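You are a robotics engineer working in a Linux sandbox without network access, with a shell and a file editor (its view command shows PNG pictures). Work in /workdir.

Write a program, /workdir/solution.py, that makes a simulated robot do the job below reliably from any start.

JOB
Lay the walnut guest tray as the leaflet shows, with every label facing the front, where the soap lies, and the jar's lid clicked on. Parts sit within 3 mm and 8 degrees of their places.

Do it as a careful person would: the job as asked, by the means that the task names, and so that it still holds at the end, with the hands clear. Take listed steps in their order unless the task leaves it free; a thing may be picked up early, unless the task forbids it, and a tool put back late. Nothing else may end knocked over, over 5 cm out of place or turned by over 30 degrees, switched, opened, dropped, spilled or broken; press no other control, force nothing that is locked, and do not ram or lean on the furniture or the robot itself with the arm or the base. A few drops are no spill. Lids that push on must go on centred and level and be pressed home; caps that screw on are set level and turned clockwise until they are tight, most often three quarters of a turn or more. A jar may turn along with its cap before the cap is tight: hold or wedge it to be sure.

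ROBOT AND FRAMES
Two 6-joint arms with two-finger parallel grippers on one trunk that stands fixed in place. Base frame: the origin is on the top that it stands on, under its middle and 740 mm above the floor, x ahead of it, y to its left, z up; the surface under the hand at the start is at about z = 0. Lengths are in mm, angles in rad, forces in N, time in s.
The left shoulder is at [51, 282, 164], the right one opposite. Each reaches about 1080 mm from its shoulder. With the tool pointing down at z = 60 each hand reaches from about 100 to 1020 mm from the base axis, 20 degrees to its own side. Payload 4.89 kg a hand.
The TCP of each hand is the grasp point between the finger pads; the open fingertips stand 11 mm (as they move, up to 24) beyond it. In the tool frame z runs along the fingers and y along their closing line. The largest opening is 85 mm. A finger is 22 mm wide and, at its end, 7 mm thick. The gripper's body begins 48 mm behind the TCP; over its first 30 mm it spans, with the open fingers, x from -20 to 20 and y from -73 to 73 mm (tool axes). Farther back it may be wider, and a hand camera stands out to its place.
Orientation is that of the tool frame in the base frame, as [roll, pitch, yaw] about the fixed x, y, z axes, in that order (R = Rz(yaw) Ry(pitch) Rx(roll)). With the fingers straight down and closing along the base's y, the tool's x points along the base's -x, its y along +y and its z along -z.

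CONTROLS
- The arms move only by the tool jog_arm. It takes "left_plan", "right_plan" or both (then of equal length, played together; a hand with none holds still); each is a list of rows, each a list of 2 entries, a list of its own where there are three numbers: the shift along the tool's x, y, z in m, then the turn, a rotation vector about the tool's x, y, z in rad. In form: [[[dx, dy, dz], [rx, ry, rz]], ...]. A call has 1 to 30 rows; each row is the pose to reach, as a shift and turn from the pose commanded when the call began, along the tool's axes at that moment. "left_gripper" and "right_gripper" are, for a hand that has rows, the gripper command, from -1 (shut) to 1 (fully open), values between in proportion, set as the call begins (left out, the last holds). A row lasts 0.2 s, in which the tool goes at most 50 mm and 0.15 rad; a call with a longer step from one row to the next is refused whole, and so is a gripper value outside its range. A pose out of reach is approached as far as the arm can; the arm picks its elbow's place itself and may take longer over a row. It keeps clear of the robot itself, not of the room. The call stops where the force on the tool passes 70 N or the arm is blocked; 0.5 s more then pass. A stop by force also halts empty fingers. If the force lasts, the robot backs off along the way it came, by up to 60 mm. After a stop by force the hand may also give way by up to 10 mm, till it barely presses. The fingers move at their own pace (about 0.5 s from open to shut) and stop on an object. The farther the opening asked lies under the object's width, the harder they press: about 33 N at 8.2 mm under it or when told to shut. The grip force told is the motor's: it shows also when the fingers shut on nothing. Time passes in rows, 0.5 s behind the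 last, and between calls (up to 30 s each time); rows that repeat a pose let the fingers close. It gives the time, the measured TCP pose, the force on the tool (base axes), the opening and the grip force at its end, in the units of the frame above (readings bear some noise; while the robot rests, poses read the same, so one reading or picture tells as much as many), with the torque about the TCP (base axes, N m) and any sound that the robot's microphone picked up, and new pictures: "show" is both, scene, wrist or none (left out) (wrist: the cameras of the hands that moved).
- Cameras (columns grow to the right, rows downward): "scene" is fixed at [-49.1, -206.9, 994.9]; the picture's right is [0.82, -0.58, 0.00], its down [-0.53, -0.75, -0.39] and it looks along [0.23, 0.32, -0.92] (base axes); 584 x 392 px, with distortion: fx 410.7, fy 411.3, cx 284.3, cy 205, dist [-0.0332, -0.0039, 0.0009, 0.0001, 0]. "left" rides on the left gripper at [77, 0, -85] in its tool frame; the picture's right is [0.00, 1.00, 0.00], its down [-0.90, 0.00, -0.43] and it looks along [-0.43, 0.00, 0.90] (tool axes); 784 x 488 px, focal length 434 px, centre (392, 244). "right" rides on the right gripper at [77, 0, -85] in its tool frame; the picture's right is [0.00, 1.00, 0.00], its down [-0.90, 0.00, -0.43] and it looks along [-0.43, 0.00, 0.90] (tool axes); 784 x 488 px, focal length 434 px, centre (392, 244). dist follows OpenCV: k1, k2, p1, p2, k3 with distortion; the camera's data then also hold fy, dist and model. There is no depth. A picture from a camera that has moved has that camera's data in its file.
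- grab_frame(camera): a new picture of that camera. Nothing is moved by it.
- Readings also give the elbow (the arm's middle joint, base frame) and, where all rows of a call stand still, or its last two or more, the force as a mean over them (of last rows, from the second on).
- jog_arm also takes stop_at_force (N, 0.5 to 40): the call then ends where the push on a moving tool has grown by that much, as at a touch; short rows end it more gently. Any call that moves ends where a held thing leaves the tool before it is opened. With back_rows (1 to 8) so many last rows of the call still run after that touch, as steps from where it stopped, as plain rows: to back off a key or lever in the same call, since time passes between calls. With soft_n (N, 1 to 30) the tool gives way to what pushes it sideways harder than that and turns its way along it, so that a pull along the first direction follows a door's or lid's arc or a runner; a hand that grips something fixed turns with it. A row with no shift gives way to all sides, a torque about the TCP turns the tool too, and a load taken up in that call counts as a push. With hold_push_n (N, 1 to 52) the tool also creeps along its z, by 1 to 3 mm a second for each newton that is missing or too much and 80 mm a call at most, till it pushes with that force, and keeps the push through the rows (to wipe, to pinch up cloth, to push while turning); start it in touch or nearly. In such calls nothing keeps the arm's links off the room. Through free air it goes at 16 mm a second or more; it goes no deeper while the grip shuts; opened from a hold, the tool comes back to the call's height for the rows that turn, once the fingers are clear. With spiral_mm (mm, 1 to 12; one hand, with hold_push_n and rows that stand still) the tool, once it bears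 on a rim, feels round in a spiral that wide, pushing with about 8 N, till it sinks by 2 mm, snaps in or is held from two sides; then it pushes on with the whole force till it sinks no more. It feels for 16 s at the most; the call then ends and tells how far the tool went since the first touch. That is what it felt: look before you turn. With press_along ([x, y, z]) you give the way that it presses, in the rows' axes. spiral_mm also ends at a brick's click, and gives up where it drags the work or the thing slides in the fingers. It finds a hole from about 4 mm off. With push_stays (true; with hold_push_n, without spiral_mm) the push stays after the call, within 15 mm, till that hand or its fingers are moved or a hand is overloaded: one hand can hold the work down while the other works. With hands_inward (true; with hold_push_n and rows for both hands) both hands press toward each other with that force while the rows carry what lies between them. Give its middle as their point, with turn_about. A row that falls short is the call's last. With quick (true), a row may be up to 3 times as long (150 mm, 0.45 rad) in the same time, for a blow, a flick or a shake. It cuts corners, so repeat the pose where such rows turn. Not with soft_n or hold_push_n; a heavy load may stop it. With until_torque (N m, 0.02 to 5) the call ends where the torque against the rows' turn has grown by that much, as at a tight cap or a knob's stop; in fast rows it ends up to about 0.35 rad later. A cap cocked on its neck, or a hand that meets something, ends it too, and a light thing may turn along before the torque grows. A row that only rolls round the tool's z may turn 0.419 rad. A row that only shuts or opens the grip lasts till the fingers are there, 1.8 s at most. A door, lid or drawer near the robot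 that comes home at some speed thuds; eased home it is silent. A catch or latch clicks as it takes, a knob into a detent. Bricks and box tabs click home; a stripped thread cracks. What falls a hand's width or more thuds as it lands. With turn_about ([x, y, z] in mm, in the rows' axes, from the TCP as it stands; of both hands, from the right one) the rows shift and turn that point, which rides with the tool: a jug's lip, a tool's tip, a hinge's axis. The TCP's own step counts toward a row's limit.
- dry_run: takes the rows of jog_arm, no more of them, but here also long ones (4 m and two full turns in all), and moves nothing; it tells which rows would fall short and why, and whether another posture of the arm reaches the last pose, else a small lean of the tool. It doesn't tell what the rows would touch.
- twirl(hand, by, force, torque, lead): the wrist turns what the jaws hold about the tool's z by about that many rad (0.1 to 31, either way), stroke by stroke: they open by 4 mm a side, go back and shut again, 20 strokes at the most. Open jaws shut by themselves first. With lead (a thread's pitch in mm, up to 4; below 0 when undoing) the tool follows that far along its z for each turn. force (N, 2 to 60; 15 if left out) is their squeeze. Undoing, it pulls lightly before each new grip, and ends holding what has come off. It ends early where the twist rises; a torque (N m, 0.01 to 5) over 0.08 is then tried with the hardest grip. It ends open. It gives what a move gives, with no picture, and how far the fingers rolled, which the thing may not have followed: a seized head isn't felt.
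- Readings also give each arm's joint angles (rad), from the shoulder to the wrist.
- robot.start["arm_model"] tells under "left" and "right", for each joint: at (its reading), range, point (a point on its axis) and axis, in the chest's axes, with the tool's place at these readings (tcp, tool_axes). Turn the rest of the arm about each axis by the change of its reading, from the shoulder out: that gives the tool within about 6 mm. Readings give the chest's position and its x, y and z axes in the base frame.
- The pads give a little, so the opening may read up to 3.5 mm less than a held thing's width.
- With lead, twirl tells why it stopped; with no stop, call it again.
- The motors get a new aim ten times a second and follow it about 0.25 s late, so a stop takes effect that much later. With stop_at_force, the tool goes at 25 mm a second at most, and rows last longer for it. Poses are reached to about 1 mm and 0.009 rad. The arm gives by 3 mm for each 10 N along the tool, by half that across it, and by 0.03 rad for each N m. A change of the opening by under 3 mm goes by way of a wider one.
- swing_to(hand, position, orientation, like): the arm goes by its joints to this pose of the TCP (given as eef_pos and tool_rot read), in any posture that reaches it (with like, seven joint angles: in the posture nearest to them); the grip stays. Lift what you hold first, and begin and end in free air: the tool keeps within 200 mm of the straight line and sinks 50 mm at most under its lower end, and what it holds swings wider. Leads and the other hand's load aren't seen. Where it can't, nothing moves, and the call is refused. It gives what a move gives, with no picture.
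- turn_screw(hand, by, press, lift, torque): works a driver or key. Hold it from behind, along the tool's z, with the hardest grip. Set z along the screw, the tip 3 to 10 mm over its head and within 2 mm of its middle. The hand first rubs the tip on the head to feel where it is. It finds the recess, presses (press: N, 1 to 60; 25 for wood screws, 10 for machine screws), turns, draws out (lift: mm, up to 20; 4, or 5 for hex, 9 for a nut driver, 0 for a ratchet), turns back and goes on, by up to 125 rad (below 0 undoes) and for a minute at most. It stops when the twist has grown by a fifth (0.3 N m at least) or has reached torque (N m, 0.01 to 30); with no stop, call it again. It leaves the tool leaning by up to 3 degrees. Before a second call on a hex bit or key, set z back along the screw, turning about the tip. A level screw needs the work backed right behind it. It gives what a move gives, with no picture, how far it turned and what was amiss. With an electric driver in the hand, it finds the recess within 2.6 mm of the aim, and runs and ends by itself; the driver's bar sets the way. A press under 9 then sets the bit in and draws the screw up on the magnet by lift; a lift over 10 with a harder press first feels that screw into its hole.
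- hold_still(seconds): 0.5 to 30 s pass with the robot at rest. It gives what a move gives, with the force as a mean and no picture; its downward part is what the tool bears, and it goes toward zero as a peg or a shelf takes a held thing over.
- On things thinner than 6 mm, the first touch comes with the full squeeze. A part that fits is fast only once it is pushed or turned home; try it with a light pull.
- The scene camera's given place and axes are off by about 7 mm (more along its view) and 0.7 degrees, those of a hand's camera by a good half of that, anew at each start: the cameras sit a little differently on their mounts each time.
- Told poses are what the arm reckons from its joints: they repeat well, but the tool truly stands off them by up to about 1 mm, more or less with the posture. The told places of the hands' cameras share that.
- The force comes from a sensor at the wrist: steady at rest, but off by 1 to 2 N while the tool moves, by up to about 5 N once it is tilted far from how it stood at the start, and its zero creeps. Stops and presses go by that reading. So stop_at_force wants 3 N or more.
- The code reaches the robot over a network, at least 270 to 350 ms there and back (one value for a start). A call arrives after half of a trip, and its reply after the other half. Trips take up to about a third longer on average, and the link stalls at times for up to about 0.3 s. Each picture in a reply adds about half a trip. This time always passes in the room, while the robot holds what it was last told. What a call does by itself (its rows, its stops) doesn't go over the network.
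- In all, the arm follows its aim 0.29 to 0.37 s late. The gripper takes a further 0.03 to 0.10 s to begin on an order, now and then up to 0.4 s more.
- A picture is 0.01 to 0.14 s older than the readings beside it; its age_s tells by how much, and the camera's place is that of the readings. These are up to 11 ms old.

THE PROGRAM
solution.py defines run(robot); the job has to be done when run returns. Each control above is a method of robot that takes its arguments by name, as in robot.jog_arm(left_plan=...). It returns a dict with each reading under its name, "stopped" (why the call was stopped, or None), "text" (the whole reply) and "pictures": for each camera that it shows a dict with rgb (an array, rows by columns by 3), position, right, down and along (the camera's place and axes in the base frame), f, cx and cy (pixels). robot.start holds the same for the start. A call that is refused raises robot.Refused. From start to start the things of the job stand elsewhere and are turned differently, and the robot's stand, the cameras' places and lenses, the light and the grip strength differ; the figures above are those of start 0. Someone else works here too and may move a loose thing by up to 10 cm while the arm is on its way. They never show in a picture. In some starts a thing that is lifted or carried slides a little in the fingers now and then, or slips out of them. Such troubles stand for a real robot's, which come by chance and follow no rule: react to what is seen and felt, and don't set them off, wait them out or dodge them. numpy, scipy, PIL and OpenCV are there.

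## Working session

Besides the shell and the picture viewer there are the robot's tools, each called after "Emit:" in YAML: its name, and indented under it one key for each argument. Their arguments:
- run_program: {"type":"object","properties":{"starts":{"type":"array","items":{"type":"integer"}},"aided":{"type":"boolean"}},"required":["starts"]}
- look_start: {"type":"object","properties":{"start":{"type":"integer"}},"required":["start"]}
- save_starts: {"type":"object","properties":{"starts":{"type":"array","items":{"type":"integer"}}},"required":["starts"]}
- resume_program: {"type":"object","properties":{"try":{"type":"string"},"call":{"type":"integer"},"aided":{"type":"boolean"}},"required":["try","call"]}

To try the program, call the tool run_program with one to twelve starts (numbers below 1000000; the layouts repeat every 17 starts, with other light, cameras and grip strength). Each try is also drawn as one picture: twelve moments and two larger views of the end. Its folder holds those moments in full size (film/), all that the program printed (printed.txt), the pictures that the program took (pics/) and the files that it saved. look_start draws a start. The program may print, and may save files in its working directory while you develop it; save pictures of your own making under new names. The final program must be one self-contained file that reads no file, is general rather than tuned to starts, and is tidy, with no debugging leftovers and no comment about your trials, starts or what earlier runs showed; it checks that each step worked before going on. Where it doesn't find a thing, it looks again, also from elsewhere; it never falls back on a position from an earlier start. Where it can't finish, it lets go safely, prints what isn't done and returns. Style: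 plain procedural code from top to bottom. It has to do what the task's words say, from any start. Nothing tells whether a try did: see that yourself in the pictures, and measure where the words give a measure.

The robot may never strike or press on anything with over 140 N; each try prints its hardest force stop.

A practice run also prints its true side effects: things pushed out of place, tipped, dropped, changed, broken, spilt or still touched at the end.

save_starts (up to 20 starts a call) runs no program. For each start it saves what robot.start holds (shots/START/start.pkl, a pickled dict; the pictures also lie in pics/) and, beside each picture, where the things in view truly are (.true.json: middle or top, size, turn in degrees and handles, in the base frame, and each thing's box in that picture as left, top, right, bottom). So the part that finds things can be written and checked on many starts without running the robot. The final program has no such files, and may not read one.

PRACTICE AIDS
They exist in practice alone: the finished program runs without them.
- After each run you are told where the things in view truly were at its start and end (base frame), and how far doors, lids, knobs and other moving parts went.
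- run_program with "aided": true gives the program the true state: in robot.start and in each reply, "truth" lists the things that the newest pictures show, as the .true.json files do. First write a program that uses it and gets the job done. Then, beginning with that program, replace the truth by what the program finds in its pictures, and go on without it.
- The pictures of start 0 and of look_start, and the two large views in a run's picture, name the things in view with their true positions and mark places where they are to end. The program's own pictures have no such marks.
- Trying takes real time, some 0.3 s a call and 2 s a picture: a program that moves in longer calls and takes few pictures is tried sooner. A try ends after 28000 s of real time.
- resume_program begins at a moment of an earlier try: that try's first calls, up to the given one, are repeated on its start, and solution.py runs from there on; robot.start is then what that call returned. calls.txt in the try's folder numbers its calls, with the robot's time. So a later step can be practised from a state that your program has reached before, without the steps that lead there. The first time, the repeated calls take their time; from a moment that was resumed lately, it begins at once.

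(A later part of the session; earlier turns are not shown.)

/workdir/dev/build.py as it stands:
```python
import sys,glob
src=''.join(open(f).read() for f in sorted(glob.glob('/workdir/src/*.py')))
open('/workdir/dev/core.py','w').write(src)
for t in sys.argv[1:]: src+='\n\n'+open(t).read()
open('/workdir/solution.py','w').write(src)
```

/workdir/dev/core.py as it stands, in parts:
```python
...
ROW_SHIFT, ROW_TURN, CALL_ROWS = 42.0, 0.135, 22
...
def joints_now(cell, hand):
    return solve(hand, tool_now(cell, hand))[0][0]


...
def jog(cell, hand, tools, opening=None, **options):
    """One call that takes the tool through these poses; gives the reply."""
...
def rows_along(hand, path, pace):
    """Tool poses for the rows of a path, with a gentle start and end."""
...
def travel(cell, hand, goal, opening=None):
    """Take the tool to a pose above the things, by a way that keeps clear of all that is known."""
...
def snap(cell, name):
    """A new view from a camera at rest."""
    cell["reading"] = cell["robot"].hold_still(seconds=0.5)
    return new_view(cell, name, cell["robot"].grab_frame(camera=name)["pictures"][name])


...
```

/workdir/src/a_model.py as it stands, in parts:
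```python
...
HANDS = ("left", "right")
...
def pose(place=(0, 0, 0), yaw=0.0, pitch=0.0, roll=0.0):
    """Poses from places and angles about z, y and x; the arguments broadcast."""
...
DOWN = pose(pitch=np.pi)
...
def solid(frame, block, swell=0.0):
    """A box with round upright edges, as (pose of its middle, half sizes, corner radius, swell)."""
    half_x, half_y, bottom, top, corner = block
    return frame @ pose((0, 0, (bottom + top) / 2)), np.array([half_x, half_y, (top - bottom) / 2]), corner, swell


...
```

View /workdir/tmp/a.png

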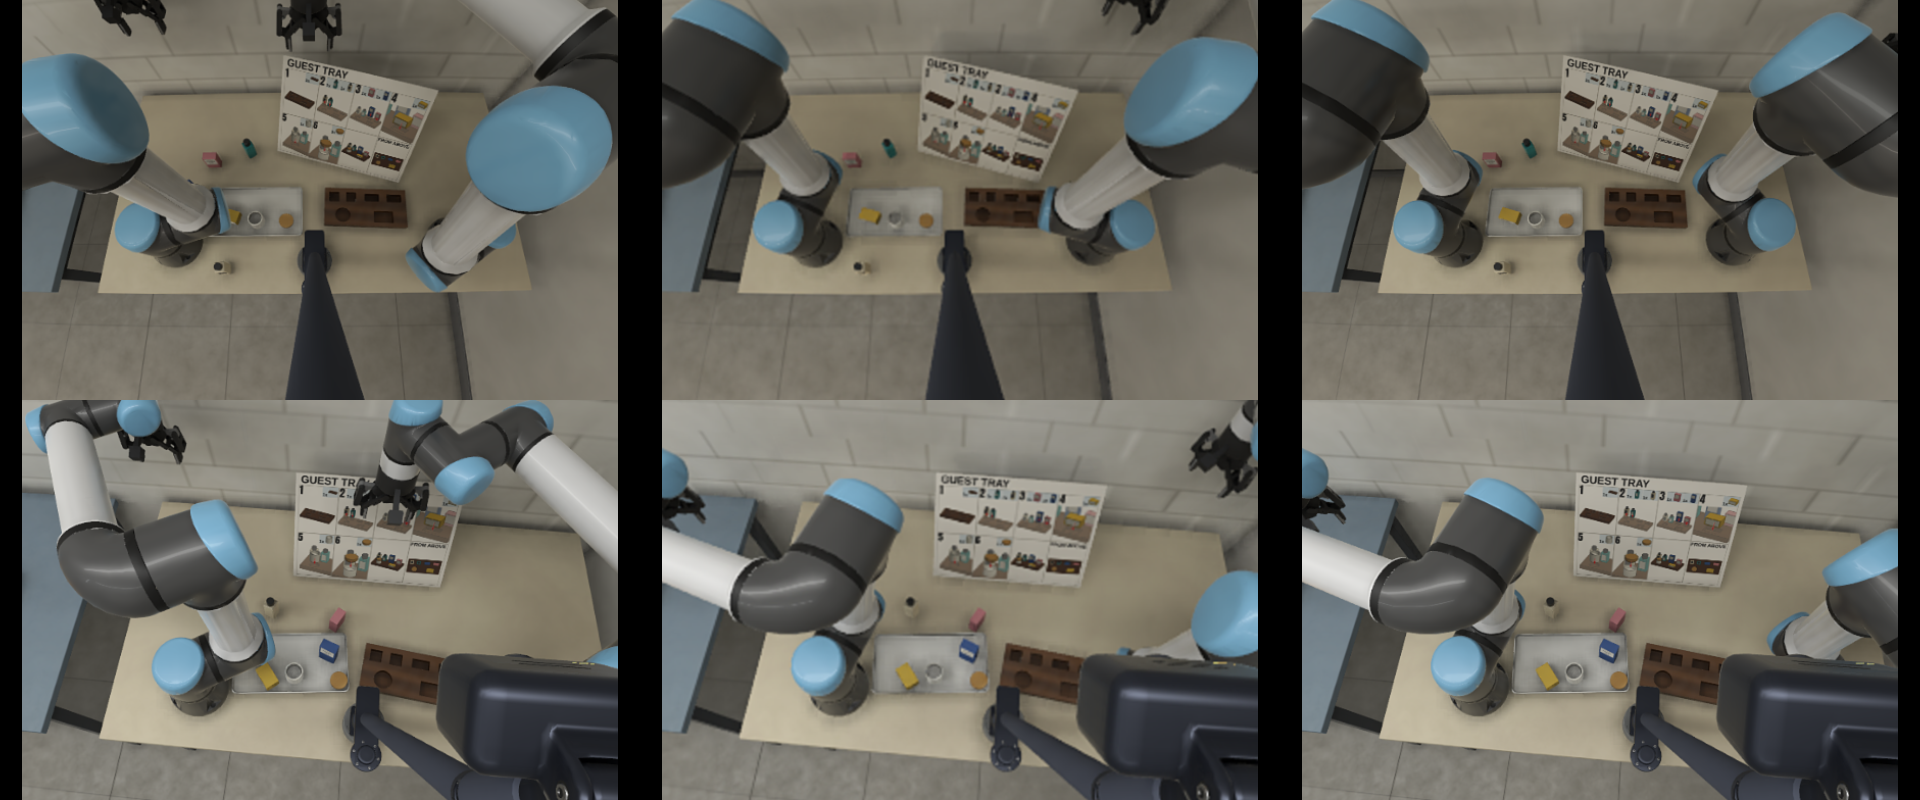

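```bash
cd /workdir; cat > dev/spy.py <<'EOF'
import pickle,time,json,re,traceback,builtins
NAMES={'walnut guest tray':'tray','body lotion bottle':'lotion','mouth rinse bottle':'rinse','dental kit carton':'dental kit','shower cap carton':'shower cap','wrapped face soap':'soap','cotton pad jar':'jar','bamboo jar lid':'lid','guest tray leaflet':'leaflet','white supply tray':'supply'}
LOG=open('log.txt','w')
np.set_printoptions(suppress=True,precision=2,linewidth=170)
def log(*a): builtins.print(*a,file=LOG,flush=True)
def truth_poses(r):
    return {NAMES[t['name']]:pose((t['centre'][0],t['centre'][1],t['foot_top_z'][0]),np.radians(t['yaw'])) for t in r.get('truth',[]) if t['name'] in NAMES}
class Spy:
    def __init__(s,robot): s.r=robot; s.start=robot.start; s.Refused=robot.Refused; s.truth=truth_poses(robot.start); s.n=0; s.last=robot.start.get('truth'); s.odd=[]
    def __getattr__(s,n):
        def f(**k):
            o=getattr(s.r,n)(**k); s.n+=1
            if n not in ('grab_frame','dry_run'):
                odd=[l for l in o['text'].split('\n') if not re.match(r'(clock|left_|right_|chest|left joints|right joints|head pan|stops so|truth)',l)]
                if odd: log('  !',s.n,o['clock'],odd); s.odd+=odd
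            if o.get('pictures'): s.truth.update(truth_poses(o)); s.last=o.get('truth')
            return o
        return f
EOF
cat > dev/probe.py <<'EOF'
def run(robot):
    robot=Spy(robot)
    cell=dict(robot=robot,reading=robot.start,poses=robot.truth,walls=[],held=dict(left=None,right=None),calibrated=set(),mounts={n:np.eye(4) for n in HANDS+('scene',)},views=[])
    cell['walls']=[solid(pose((750,0,0)),(100,2000,0,2000,0)),solid(pose((0,-820,0)),(2000,100,0,2000,0))]
    def goq(h,q,pace=1):
        tools=rows_along(h,[joints_now(cell,h),np.array(q)],pace)
        for part in np.array_split(tools,-(-len(tools)//CALL_ROWS)): r=jog(cell,h,part)
        return r
    travel(cell,'right',pose((300,-20,260),np.pi/2,-.9)@DOWN)
    views=[snap(cell,'right')]
    log({k:v[:3,3] for k,v in robot.truth.items()})
    for lean in (0.0,-0.22):
        for q1 in (-.3,-.5,-.7,-.9,-1.1,-1.25,-.3):
            goq('left',[q1,lean,1.65-lean,1.65,np.pi/2,0])
            v=snap(cell,'right'); views.append(v)
            log(lean,q1,[(t['name'],t['centre'],t['tilt']) for t in robot.last if t['centre'][1]>300])
    pickle.dump(views,open('views.pkl','wb'))
EOF
python3 dev/build.py dev/spy.py dev/probe.py
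```

```text
(no output)
```

Emit:
run_program:
  starts: [5]
  aided: true

```text
start 5: the program ran to its end; ended at 61 s after 45 calls; force stops 0; side effects: none; picture: runs/009_start5/film.png
truly, at the start (base frame, mm): walnut guest tray middle [135.0, -121.0, 11.0], turned -97.0 degrees; body lotion bottle middle [283.0, 259.0, 41.0], turned 156.0 degrees; dental kit carton middle [169.0, 97.0, 49.0], turned -112.0 degrees; shower cap carton middle [264.0, 80.0, 31.0], turned 150.0 degrees; wrapped face soap middle [98.0, 249.0, 19.0], turned 37.0 degrees; cotton pad jar middle [110.0, 180.0, 27.0], turned -84.0 degrees; bamboo jar lid middle [105.0, 65.0, 13.0], turned 141.0 degrees; guest tray leaflet middle [496.0, 3.0, 133.0], turned -90.0 degrees
truly, at the end (base frame, mm): walnut guest tray middle [135.0, -121.0, 11.0], turned -97.0 degrees; body lotion bottle middle [283.0, 259.0, 41.0], turned 156.0 degrees; mouth rinse bottle middle [186.0, 418.0, 41.0], turned 120.0 degrees; dental kit carton middle [169.0, 97.0, 49.0], turned -112.0 degrees; shower cap carton middle [264.0, 80.0, 31.0], turned 150.0 degrees; wrapped face soap middle [98.0, 249.0, 19.0], turned 37.0 degrees; cotton pad jar middle [110.0, 180.0, 27.0], turned -84.0 degrees; bamboo jar lid middle [105.0, 65.0, 13.0], turned 141.0 degrees; guest tray leaflet middle [496.0, 3.0, 133.0], turned -90.0 degrees; white supply tray middle [143.0, 194.0, 7.0], turned -84.0 degrees
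```

```bash
cd /workdir; d=$(ls -d runs/* | tail -1); cat $d/log.txt; python3 -c "
import pickle,cv2,numpy as np
V=pickle.load(open('$d/views.pkl','rb'))
cv2.imwrite('tmp/a.png',np.hstack([(255*(V[k]['rgb'][::-1,::-1,::-1][100:,100:650]/255)**.6).astype('u1') for k in (0,6,13)]))"
```

```text
{'tray': array([ 135., -121.,    0.]), 'lotion': array([283., 259.,   0.]), 'dental kit': array([169.,  97.,   4.]), 'shower cap': array([264.,  80.,   0.]), 'soap': array([ 98., 249.,   4.]), 'jar': array([110., 180.,   4.]), 'lid': array([105.,  65.,   4.]), 'leaflet': array([496.,   3.,   0.]), 'rinse': array([175., 367.,   0.]), 'supply': array([143., 194.,   0.])}
0.0 -0.3 [('mouth rinse bottle', [175.0, 367.0, 41.0], 0)]
0.0 -0.5 [('mouth rinse bottle', [175.0, 367.0, 41.0], 0)]
0.0 -0.7 [('mouth rinse bottle', [175.0, 367.0, 41.0], 0)]
  ! 13 19.1 ['the left upper arm leant on something, up to 9 N']
0.0 -0.9 [('mouth rinse bottle', [177.0, 373.0, 41.0], 0)]
  ! 16 22.8 ['the left upper arm leant on something, up to 14 N']
  ! 17 24.1 ['the left upper arm leant on something, up to 7 N']
0.0 -1.1 [('mouth rinse bottle', [184.0, 397.0, 41.0], 0)]
  ! 19 26.3 ['the left upper arm leant on something, up to 12 N']
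  ! 20 27.6 ['the left upper arm leant on something, up to 11 N']
0.0 -1.25 [('mouth rinse bottle', [186.0, 415.0, 41.0], 0)]
  ! 22 32.0 ['the left upper arm leant on something, up to 29 N']
0.0 -0.3 [('mouth rinse bottle', [186.0, 418.0, 41.0], 0)]
-0.22 -0.3 [('mouth rinse bottle', [186.0, 418.0, 41.0], 0)]
-0.22 -0.5 [('mouth rinse bottle', [186.0, 418.0, 41.0], 0)]
-0.22 -0.7 [('mouth rinse bottle', [186.0, 418.0, 41.0], 0)]
-0.22 -0.9 [('mouth rinse bottle', [186.0, 418.0, 41.0], 0)]
-0.22 -1.1 [('mouth rinse bottle', [186.0, 418.0, 41.0], 0)]
-0.22 -1.25 [('mouth rinse bottle', [186.0, 418.0, 41.0], 0)]
-0.22 -0.3 [('mouth rinse bottle', [186.0, 418.0, 41.0], 0)]
```

View /workdir/tmp/a.png

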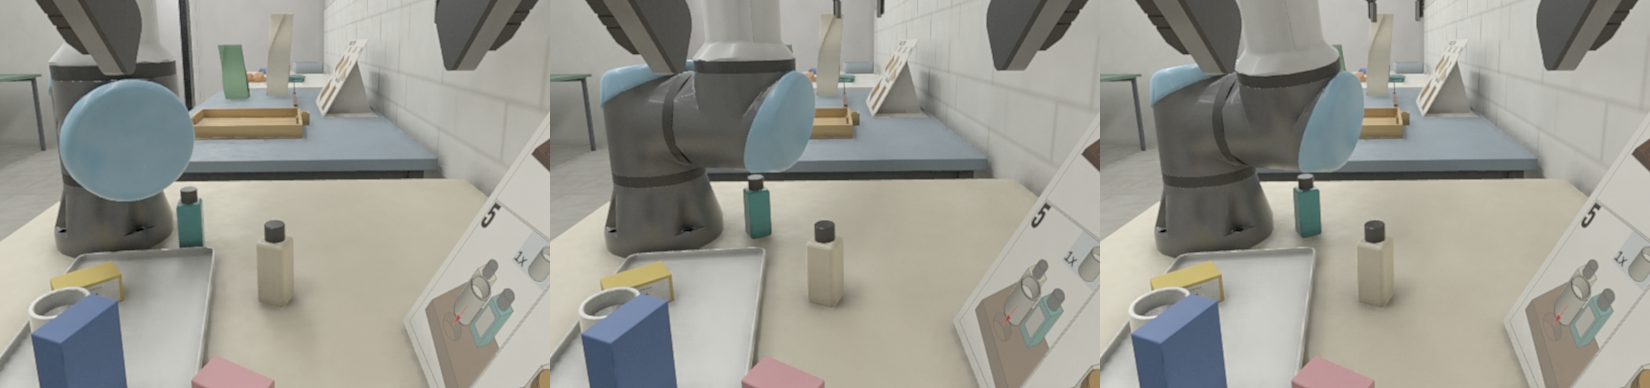

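```bash
cd /workdir; ls -la . src dev; cat src/a_model.py
```

```text
.:
total 64
drwxr-xr-x  9 agent agent  4096 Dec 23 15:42 .
drwxr-xr-x 22 root  root   4096 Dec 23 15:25 ..
drwxr-xr-x  3 agent agent  4096 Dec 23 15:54 dev
drwxr-xr-x  2 agent agent  4096 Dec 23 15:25 pics
drwxr-xr-x 26 agent agent  4096 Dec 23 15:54 runs
drwxr-xr-x 19 agent agent  4096 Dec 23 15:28 shots
-rw-r--r--  1 agent agent 28599 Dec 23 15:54 solution.py
drwxr-xr-x  2 agent agent  4096 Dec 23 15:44 src
drwxr-xr-x  3 agent agent  4096 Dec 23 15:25 start0
drwxr-xr-x  2 agent agent  4096 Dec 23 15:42 tmp

dev:
total 64
drwxr-xr-x 3 agent agent  4096 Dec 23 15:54 .
drwxr-xr-x 9 agent agent  4096 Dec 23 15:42 ..
drwxr-xr-x 2 agent agent  4096 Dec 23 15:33 __pycache__
-rw-r--r-- 1 agent agent   230 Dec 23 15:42 build.py
-rw-r--r-- 1 agent agent  2992 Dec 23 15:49 collect.py
-rw-r--r-- 1 agent agent 26278 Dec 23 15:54 core.py
-rw-r--r-- 1 agent agent  3458 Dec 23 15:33 kin.py
-rw-r--r-- 1 agent agent  1003 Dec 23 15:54 probe.py
-rw-r--r-- 1 agent agent  1314 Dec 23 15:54 spy.py
-rw-r--r-- 1 agent agent  1759 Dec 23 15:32 topdown.py

src:
total 40
drwxr-xr-x 2 agent agent  4096 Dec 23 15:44 .
drwxr-xr-x 9 agent agent  4096 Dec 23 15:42 ..
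-rw-r--r-- 1 agent agent 12488 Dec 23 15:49 a_model.py
-rw-r--r-- 1 agent agent  6955 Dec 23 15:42 b_motion.py
-rw-r--r-- 1 agent agent  6835 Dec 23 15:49 c_camera.py
"""Lay the walnut guest tray as its leaflet shows.

Lengths are in mm, angles in rad unless named otherwise, and poses are 4 x 4 matrices.  A part's
frame has its origin under the middle of its foot, z up and the label facing -y.  The guest tray's
frame has its front, where the soap lies, at -y.  `cell` is a dict of all that is known so far.
"""
import itertools

import cv2
import numpy as np
from scipy import ndimage
from scipy.spatial.transform import Rotation

# ---------------------------------------------------------------------------------- the things

TRAY_TOP = 21.0
SUPPLY_FLOOR = 4.0
JAR_HEIGHT = 46.0
LID_PLUG = 7.0

# A block is (half x, half y, bottom, top, corner radius); a label is (half width, bottom, top).
BOTTLE = [(15, 15, 0, 66, 3.0), (10.5, 10.5, 66, 82, 10.5)]
PARTS = {
    "lotion": dict(blocks=BOTTLE, label=(11.2, 19, 54), place=(-98.5, 31, 7), grips=(42, 52)),
    "rinse": dict(blocks=BOTTLE, label=(11.2, 19, 54), place=(-45.5, 31, 7), grips=(42, 52)),
    "dental kit": dict(blocks=[(22, 12, 0, 90, 0)], label=(18, 45, 85), place=(20, 31, 7), grips=(58, 72)),
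    "shower cap": dict(blocks=[(22, 12, 0, 62, 0)], label=(18, 20, 55), place=(90, 31, 7), grips=(32, 44)),
    "soap": dict(blocks=[(29, 18, 0, 30, 0)], label=(25.5, 3, 27), place=(55, -31, 11), grips=(13, 18)),
    "jar": dict(blocks=[(22.5, 22.5, 0, JAR_HEIGHT, 22.5)], label=None, place=(-71, -28, 9), grips=(20, 30)),
    "lid": dict(blocks=[(22.5, 22.5, LID_PLUG, 17, 22.5), (18.5, 18.5, 0, LID_PLUG, 18.5)], label=None,
                place=(-71, -28, 9 + JAR_HEIGHT - LID_PLUG), grips=(8.5, 11.5)),
}
TRAY_BLOCK = (128, 61, 0, TRAY_TOP, 0)
SUPPLY_HALF = (150, 80)
LEAFLET_HALF, LEAFLET_DEPTH, LEAFLET_TOP = 210, 193, 265
COUNTER_HALF = (360, 650)

# ---------------------------------------------------------------------------------- the robot

HANDS = ("left", "right")
MIRROR = {"left": np.array([1, -1, 1, 1.0]), "right": np.ones(4)}
SHOULDER = np.array([60, -420, 164.0])
UPPER_ARM, FOREARM, SIDEWAYS, WRIST, TOOL = 425, 392, 134, 100, 242
JOINT_LOW = np.array([-2.85, -1.55, 0.15, -1.05, 0.35, -2.98])
JOINT_HIGH = np.array([2.85, 1.85, 2.75, 4.65, 2.79, 2.98])
JOINT_SWEEP = np.array([550, 550, 450, 280, 280, 100.0])
PARKED = np.array([-1.25, -0.22, 1.87, 1.65, np.pi / 2, 0.0])
FULL_OPENING = 85.0
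FAR = 40.0
BETWEEN_ARMS = 34.0


class Trouble(Exception):
    """A step did not work."""


def pose(place=(0, 0, 0), yaw=0.0, pitch=0.0, roll=0.0):
    """Poses from places and angles about z, y and x; the arguments broadcast."""
    place = np.asarray(place, float)
    angles = np.stack(np.broadcast_arrays(roll, pitch, yaw, place[..., 0])[:3], -1)
    out = np.zeros(angles.shape[:-1] + (4, 4))
    out[..., :3, :3] = Rotation.from_euler("xyz", angles.reshape(-1, 3)).as_matrix().reshape(out[..., :3, :3].shape)
    out[..., :3, 3] = place
    out[..., 3, 3] = 1
    return out


def nudge(change):
    """The pose of a shift followed by a rotation vector."""
    out = pose(change[:3])
    out[:3, :3] = Rotation.from_rotvec(change[3:]).as_matrix()
    return out


def change_of(frame):
    """The shift and rotation vector of a pose."""
    return np.r_[frame[:3, 3], Rotation.from_matrix(frame[:3, :3]).as_rotvec()]


def inverse(frame):
    return np.linalg.inv(frame)


def apply(frame, points):
    return np.asarray(points, float) @ np.swapaxes(frame[..., :3, :3], -1, -2) + (
        frame[..., None, :3, 3] if frame.ndim > 2 else frame[:3, 3])


def raised(frame, height):
    return pose((0, 0, height)) @ frame


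def yaw_of(frame):
    return np.arctan2(frame[1, 0], frame[0, 0])


def unit(vectors):
    return vectors / np.maximum(np.linalg.norm(vectors, axis=-1, keepdims=True), 1e-9)


DOWN = pose(pitch=np.pi)


def links(hand, joints):
    """The tool's poses and the arm's capsules (start, end, radius) for rows of joint angles."""
    q = np.atleast_2d(joints).T
    turret = pose(SHOULDER, yaw=q[0])
    upper = turret @ pose((0, 138, 0), pitch=q[1])
    fore = upper @ pose((0, -131, UPPER_ARM), pitch=q[2])
    wrist = fore @ pose((0, 127, FOREARM), pitch=-q[3])
    tool = wrist @ pose((WRIST, 0, 0), roll=np.pi / 2 - q[4]) @ pose((0, 0, -TOOL), yaw=-q[5]) @ DOWN
    mirror = MIRROR[hand]
    capsules = [(apply(link, [a])[:, 0] * mirror[:3], apply(link, [b])[:, 0] * mirror[:3], radius)
                for link, a, b, radius in (
                    (upper, (0, -100, 0), (0, 20, 0), 60), (upper, (0, 0, 0), (0, 0, 400), 50),
                    (fore, (0, 0, 0), (0, 150, 0), 60), (fore, (0, 0, 10), (0, 0, 390), 40),
                    (wrist, (0, -147, 0), (0, 0, 0), 42), (wrist, (-18, 0, 0), (100, 0, 0), 42),
                    (tool, (0, 0, -262), (0, 0, -135), 41))]
    return tool * mirror * mirror[:, None], capsules


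def solve(hand, tools):
    """Joint angles for tool poses, and which of these are within the arm's range."""
    mirror = MIRROR[hand]
    tools = np.reshape(tools, (-1, 4, 4)) * mirror * mirror[:, None]
    wrist = tools[:, :3, 3] - TOOL * tools[:, :3, 2] - SHOULDER
    radius = np.maximum(np.hypot(wrist[:, 0], wrist[:, 1]), SIDEWAYS)
    turret = np.arctan2(wrist[:, 1], wrist[:, 0]) - np.arcsin(SIDEWAYS / radius)
    rest = pose(yaw=-turret) @ tools @ DOWN
    pitch, roll = np.arctan2(rest[:, 0, 2], rest[:, 2, 2]), -np.arcsin(np.clip(rest[:, 1, 2], -1, 1))
    spin = inverse(pose(pitch=pitch, roll=roll)) @ rest
    out = np.sqrt(radius ** 2 - SIDEWAYS ** 2) - WRIST * np.cos(pitch)
    up = wrist[:, 2] + WRIST * np.sin(pitch)
    elbow = np.arccos(np.clip((out ** 2 + up ** 2 - UPPER_ARM ** 2 - FOREARM ** 2) / (2 * UPPER_ARM * FOREARM), -1, 1))
    lean = np.arctan2(out, up) - np.arctan2(FOREARM * np.sin(elbow), UPPER_ARM + FOREARM * np.cos(elbow))
    joints = np.stack([turret, lean, elbow, lean + elbow - pitch, np.pi / 2 - roll,
                       -np.arctan2(spin[:, 1, 0], spin[:, 0, 0])], 1)
    return joints, (radius > SIDEWAYS + 25) & (joints > JOINT_LOW).all(1) & (joints < JOINT_HIGH).all(1)


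def tip_reach(opening):
    """How far the fingertips stand beyond the TCP."""
    return np.sqrt(57.15 ** 2 - (opening / 2 - 5) ** 2) - 32.1


def hand_balls(opening):
    """The gripper with its camera as balls (x, y, z, radius) in the tool frame."""
    side, tip = opening / 2, tip_reach(opening)
    crank = np.radians(39 - 46 * opening / FULL_OPENING)
    outer = np.linspace((side + 25, tip - 46), (30.6 + 33 * np.cos(crank), -83.5 + 33 * np.sin(crank)), 4)
    inner = np.linspace((side + 8, tip - 42), (12.7, -77), 4)
    finger = [(x, side + 3.5, tip - 3, 3.5) for x in (-8, 0, 8)]
    finger += [(x, side + 6.5, tip - back, 6.5) for x in (-5, 5) for back in (11, 20, 29)]
    finger += [(x, y, z, 9) for x in (-8, 8) for y, z in outer]
    finger += [(x, y, z, 7) for x in (-13, 0, 13) for y, z in inner]
    finger += [(0, 12, -68, 20), (0, 24, -84, 20), (-43, 8, -98, 17), (-43, 8, -113, 17)]
    ring = [(27 * np.cos(a), 27 * np.sin(a), -114, 12) for a in np.arange(8) * np.pi / 4]
    return np.vstack([finger, np.multiply(finger, (1, -1, 1, 1)), ring, [(82, 0, -100, 20), (53, 0, -115, 10)]])


# ---------------------------------------------------------------------------------- the room

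def solid(frame, block, swell=0.0):
    """A box with round upright edges, as (pose of its middle, half sizes, corner radius, swell)."""
    half_x, half_y, bottom, top, corner = block
    return frame @ pose((0, 0, (bottom + top) / 2)), np.array([half_x, half_y, (top - bottom) / 2]), corner, swell


def rod(start, end, radius):
    along = np.subtract(end, start)
    frame = pose(start, np.arctan2(along[1], along[0]), np.arctan2(np.hypot(along[0], along[1]), along[2]))
    return solid(frame, (0, 0, 0, np.linalg.norm(along), 0), radius)


MAST = [solid(pose(), (50, 50, 0, 45, 50)), solid(pose(), (43, 43, 45, 86, 43)),
        solid(pose((-10, 0, 0)), (86, 26, 85, 107, 6)), solid(pose((-79, 0, 0)), (35, 35, 85, 120, 35)),
        rod((0, 0, 107), (-150, 0, 770), 17), solid(pose((-150, 0, 0)), (70, 90, 740, 900, 0))]
PEDESTALS = {hand: [solid(pose(SHOULDER * MIRROR[hand][:3] * (1, 1, 0)), block)
                    for block in ((76, 76, 0, 60, 76), (63, 63, 60, 235, 63))] for hand in HANDS}


def solids_of(name, frame):
    if name in PARTS:
        return [solid(frame, block) for block in PARTS[name]["blocks"]]
    if name == "tray":
        return [solid(frame, TRAY_BLOCK)]
    if name == "leaflet":
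        slope, length = np.arctan2(LEAFLET_TOP, LEAFLET_DEPTH), np.hypot(LEAFLET_TOP, LEAFLET_DEPTH)
        return [solid(frame @ pose((0, 0, LEAFLET_TOP / 2), roll=slope), (LEAFLET_HALF, length / 2, -130, 0, 0), 5)]
    x, y = SUPPLY_HALF
    return [solid(frame, (x, y, 0, SUPPLY_FLOOR, 10))] + [
        solid(frame @ pose((side * a, side * b, 0)), (c, d, 0, 14, 0))
        for side in (-1, 1) for a, b, c, d in ((x - 2.5, 0, 2.5, y), (0, y - 2.5, x, 2.5))]


def arm_solids(hand, joints):
    tool, capsules = links(hand, joints)
    return [rod(a[0], b[0], radius) for a, b, radius in capsules] + [
        solid(tool[0], (20, 75, -104, 24, 0)), solid(tool[0] @ pose((22, 0, 0)), (80, 20, -125, -82, 0))]


def obstacles(cell, hand, without=(), other_joints=None):
    """All that one arm has to keep clear of."""
    other = HANDS[hand == "left"]
    solids = MAST + PEDESTALS[hand] + cell["walls"]
    other_joints = joints_now(cell, other) if other_joints is None else other_joints
    solids += [(*shape, swell + BETWEEN_ARMS) for *shape, swell in arm_solids(other, other_joints) + PEDESTALS[other]]
    return solids + [s for name, frame in cell["poses"].items() if name not in without for s in solids_of(name, frame)]


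def distance(points, solids, beyond=FAR):
    """The signed distance of points from the nearest solid, told no farther than `beyond`."""
    flat = points.reshape(-1, 3)
    out = np.full(len(flat), float(beyond))
    for frame, half, corner, swell in solids:
        span = np.abs(frame[:3, :3]) @ half + swell + beyond
        near = np.flatnonzero(np.abs(flat[:, 2] - frame[2, 3]) < span[2])
        near = near[(np.abs(flat[near, :2] - frame[:2, 3]) < span[:2]).all(1)]
        x, y, z = (np.abs((flat[near] - frame[:3, 3]) @ frame[:3, :3]) - half + (corner, corner, 0)).T
        side = np.hypot(np.maximum(x, 0), np.maximum(y, 0)) + np.minimum(np.maximum(x, y), 0) - corner
        gap = np.hypot(np.maximum(side, 0), np.maximum(z, 0)) + np.minimum(np.maximum(side, z), 0) - swell
        out[near] = np.minimum(out[near], gap)
    return out.reshape(points.shape[:-1])


def hull_points(name):
    """Points on a part's upright edges and sides."""
    points = []
    for half_x, half_y, bottom, top, corner in PARTS[name]["blocks"]:
        ring = ([(corner * np.cos(a), corner * np.sin(a)) for a in np.arange(8) * np.pi / 4] if corner == half_x else
                list(itertools.product((-half_x, 0, half_x), (-half_y, 0, half_y))))
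        points += [(x, y, z) for x, y in ring for z in np.linspace(bottom, top, 2 + int((top - bottom) / 25))]
    return np.array(points)


def clearance(hand, joints, opening, solids, load=None, floor=0.0):
    """For rows of joint angles, the least gap of the arm and the points that it carries."""
    tool, capsules = links(hand, joints)
    balls = hand_balls(opening)
    if load is not None:
        balls = np.vstack([balls, np.c_[load, np.zeros(len(load))]])
    points, radii = apply(tool, balls[:, :3]), balls[:, 3]
    gap = (points[..., 2] - radii).min(1) - floor
    gap = np.minimum(gap, (distance(points, solids, FAR + 20) - radii).min(1))
    chains = [np.linspace(a, b, 2 + int(np.linalg.norm(b[0] - a[0]) / radius * 1.5), axis=1) for a, b, radius in capsules]
    for index, (chain, (_, _, radius)) in enumerate(zip(chains, capsules)):
        against = solids if index > 1 else [s for s in solids if not any(s is p for p in PEDESTALS[hand])]
        gap = np.minimum(gap, distance(chain, against, FAR + radius).min(1) - radius - (0 if index == 0 else 5))
    for index in (0, 1, 3):
        a, b, radius = capsules[index]
        own = [(points, radii)] + [(chains[k], capsules[k][2]) for k in ((4, 5, 6) if index < 2 else (6,))]
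        for spots, size in own:
            offset, axis = spots - a[:, None], (b - a)[:, None]
            along = np.clip((offset * axis).sum(-1) / (axis * axis).sum(-1), 0, 1)
            gap = np.minimum(gap, (np.linalg.norm(offset - along[..., None] * axis, axis=-1) - size).min(1) - radius - 6)
    return np.minimum(gap, FAR)
```

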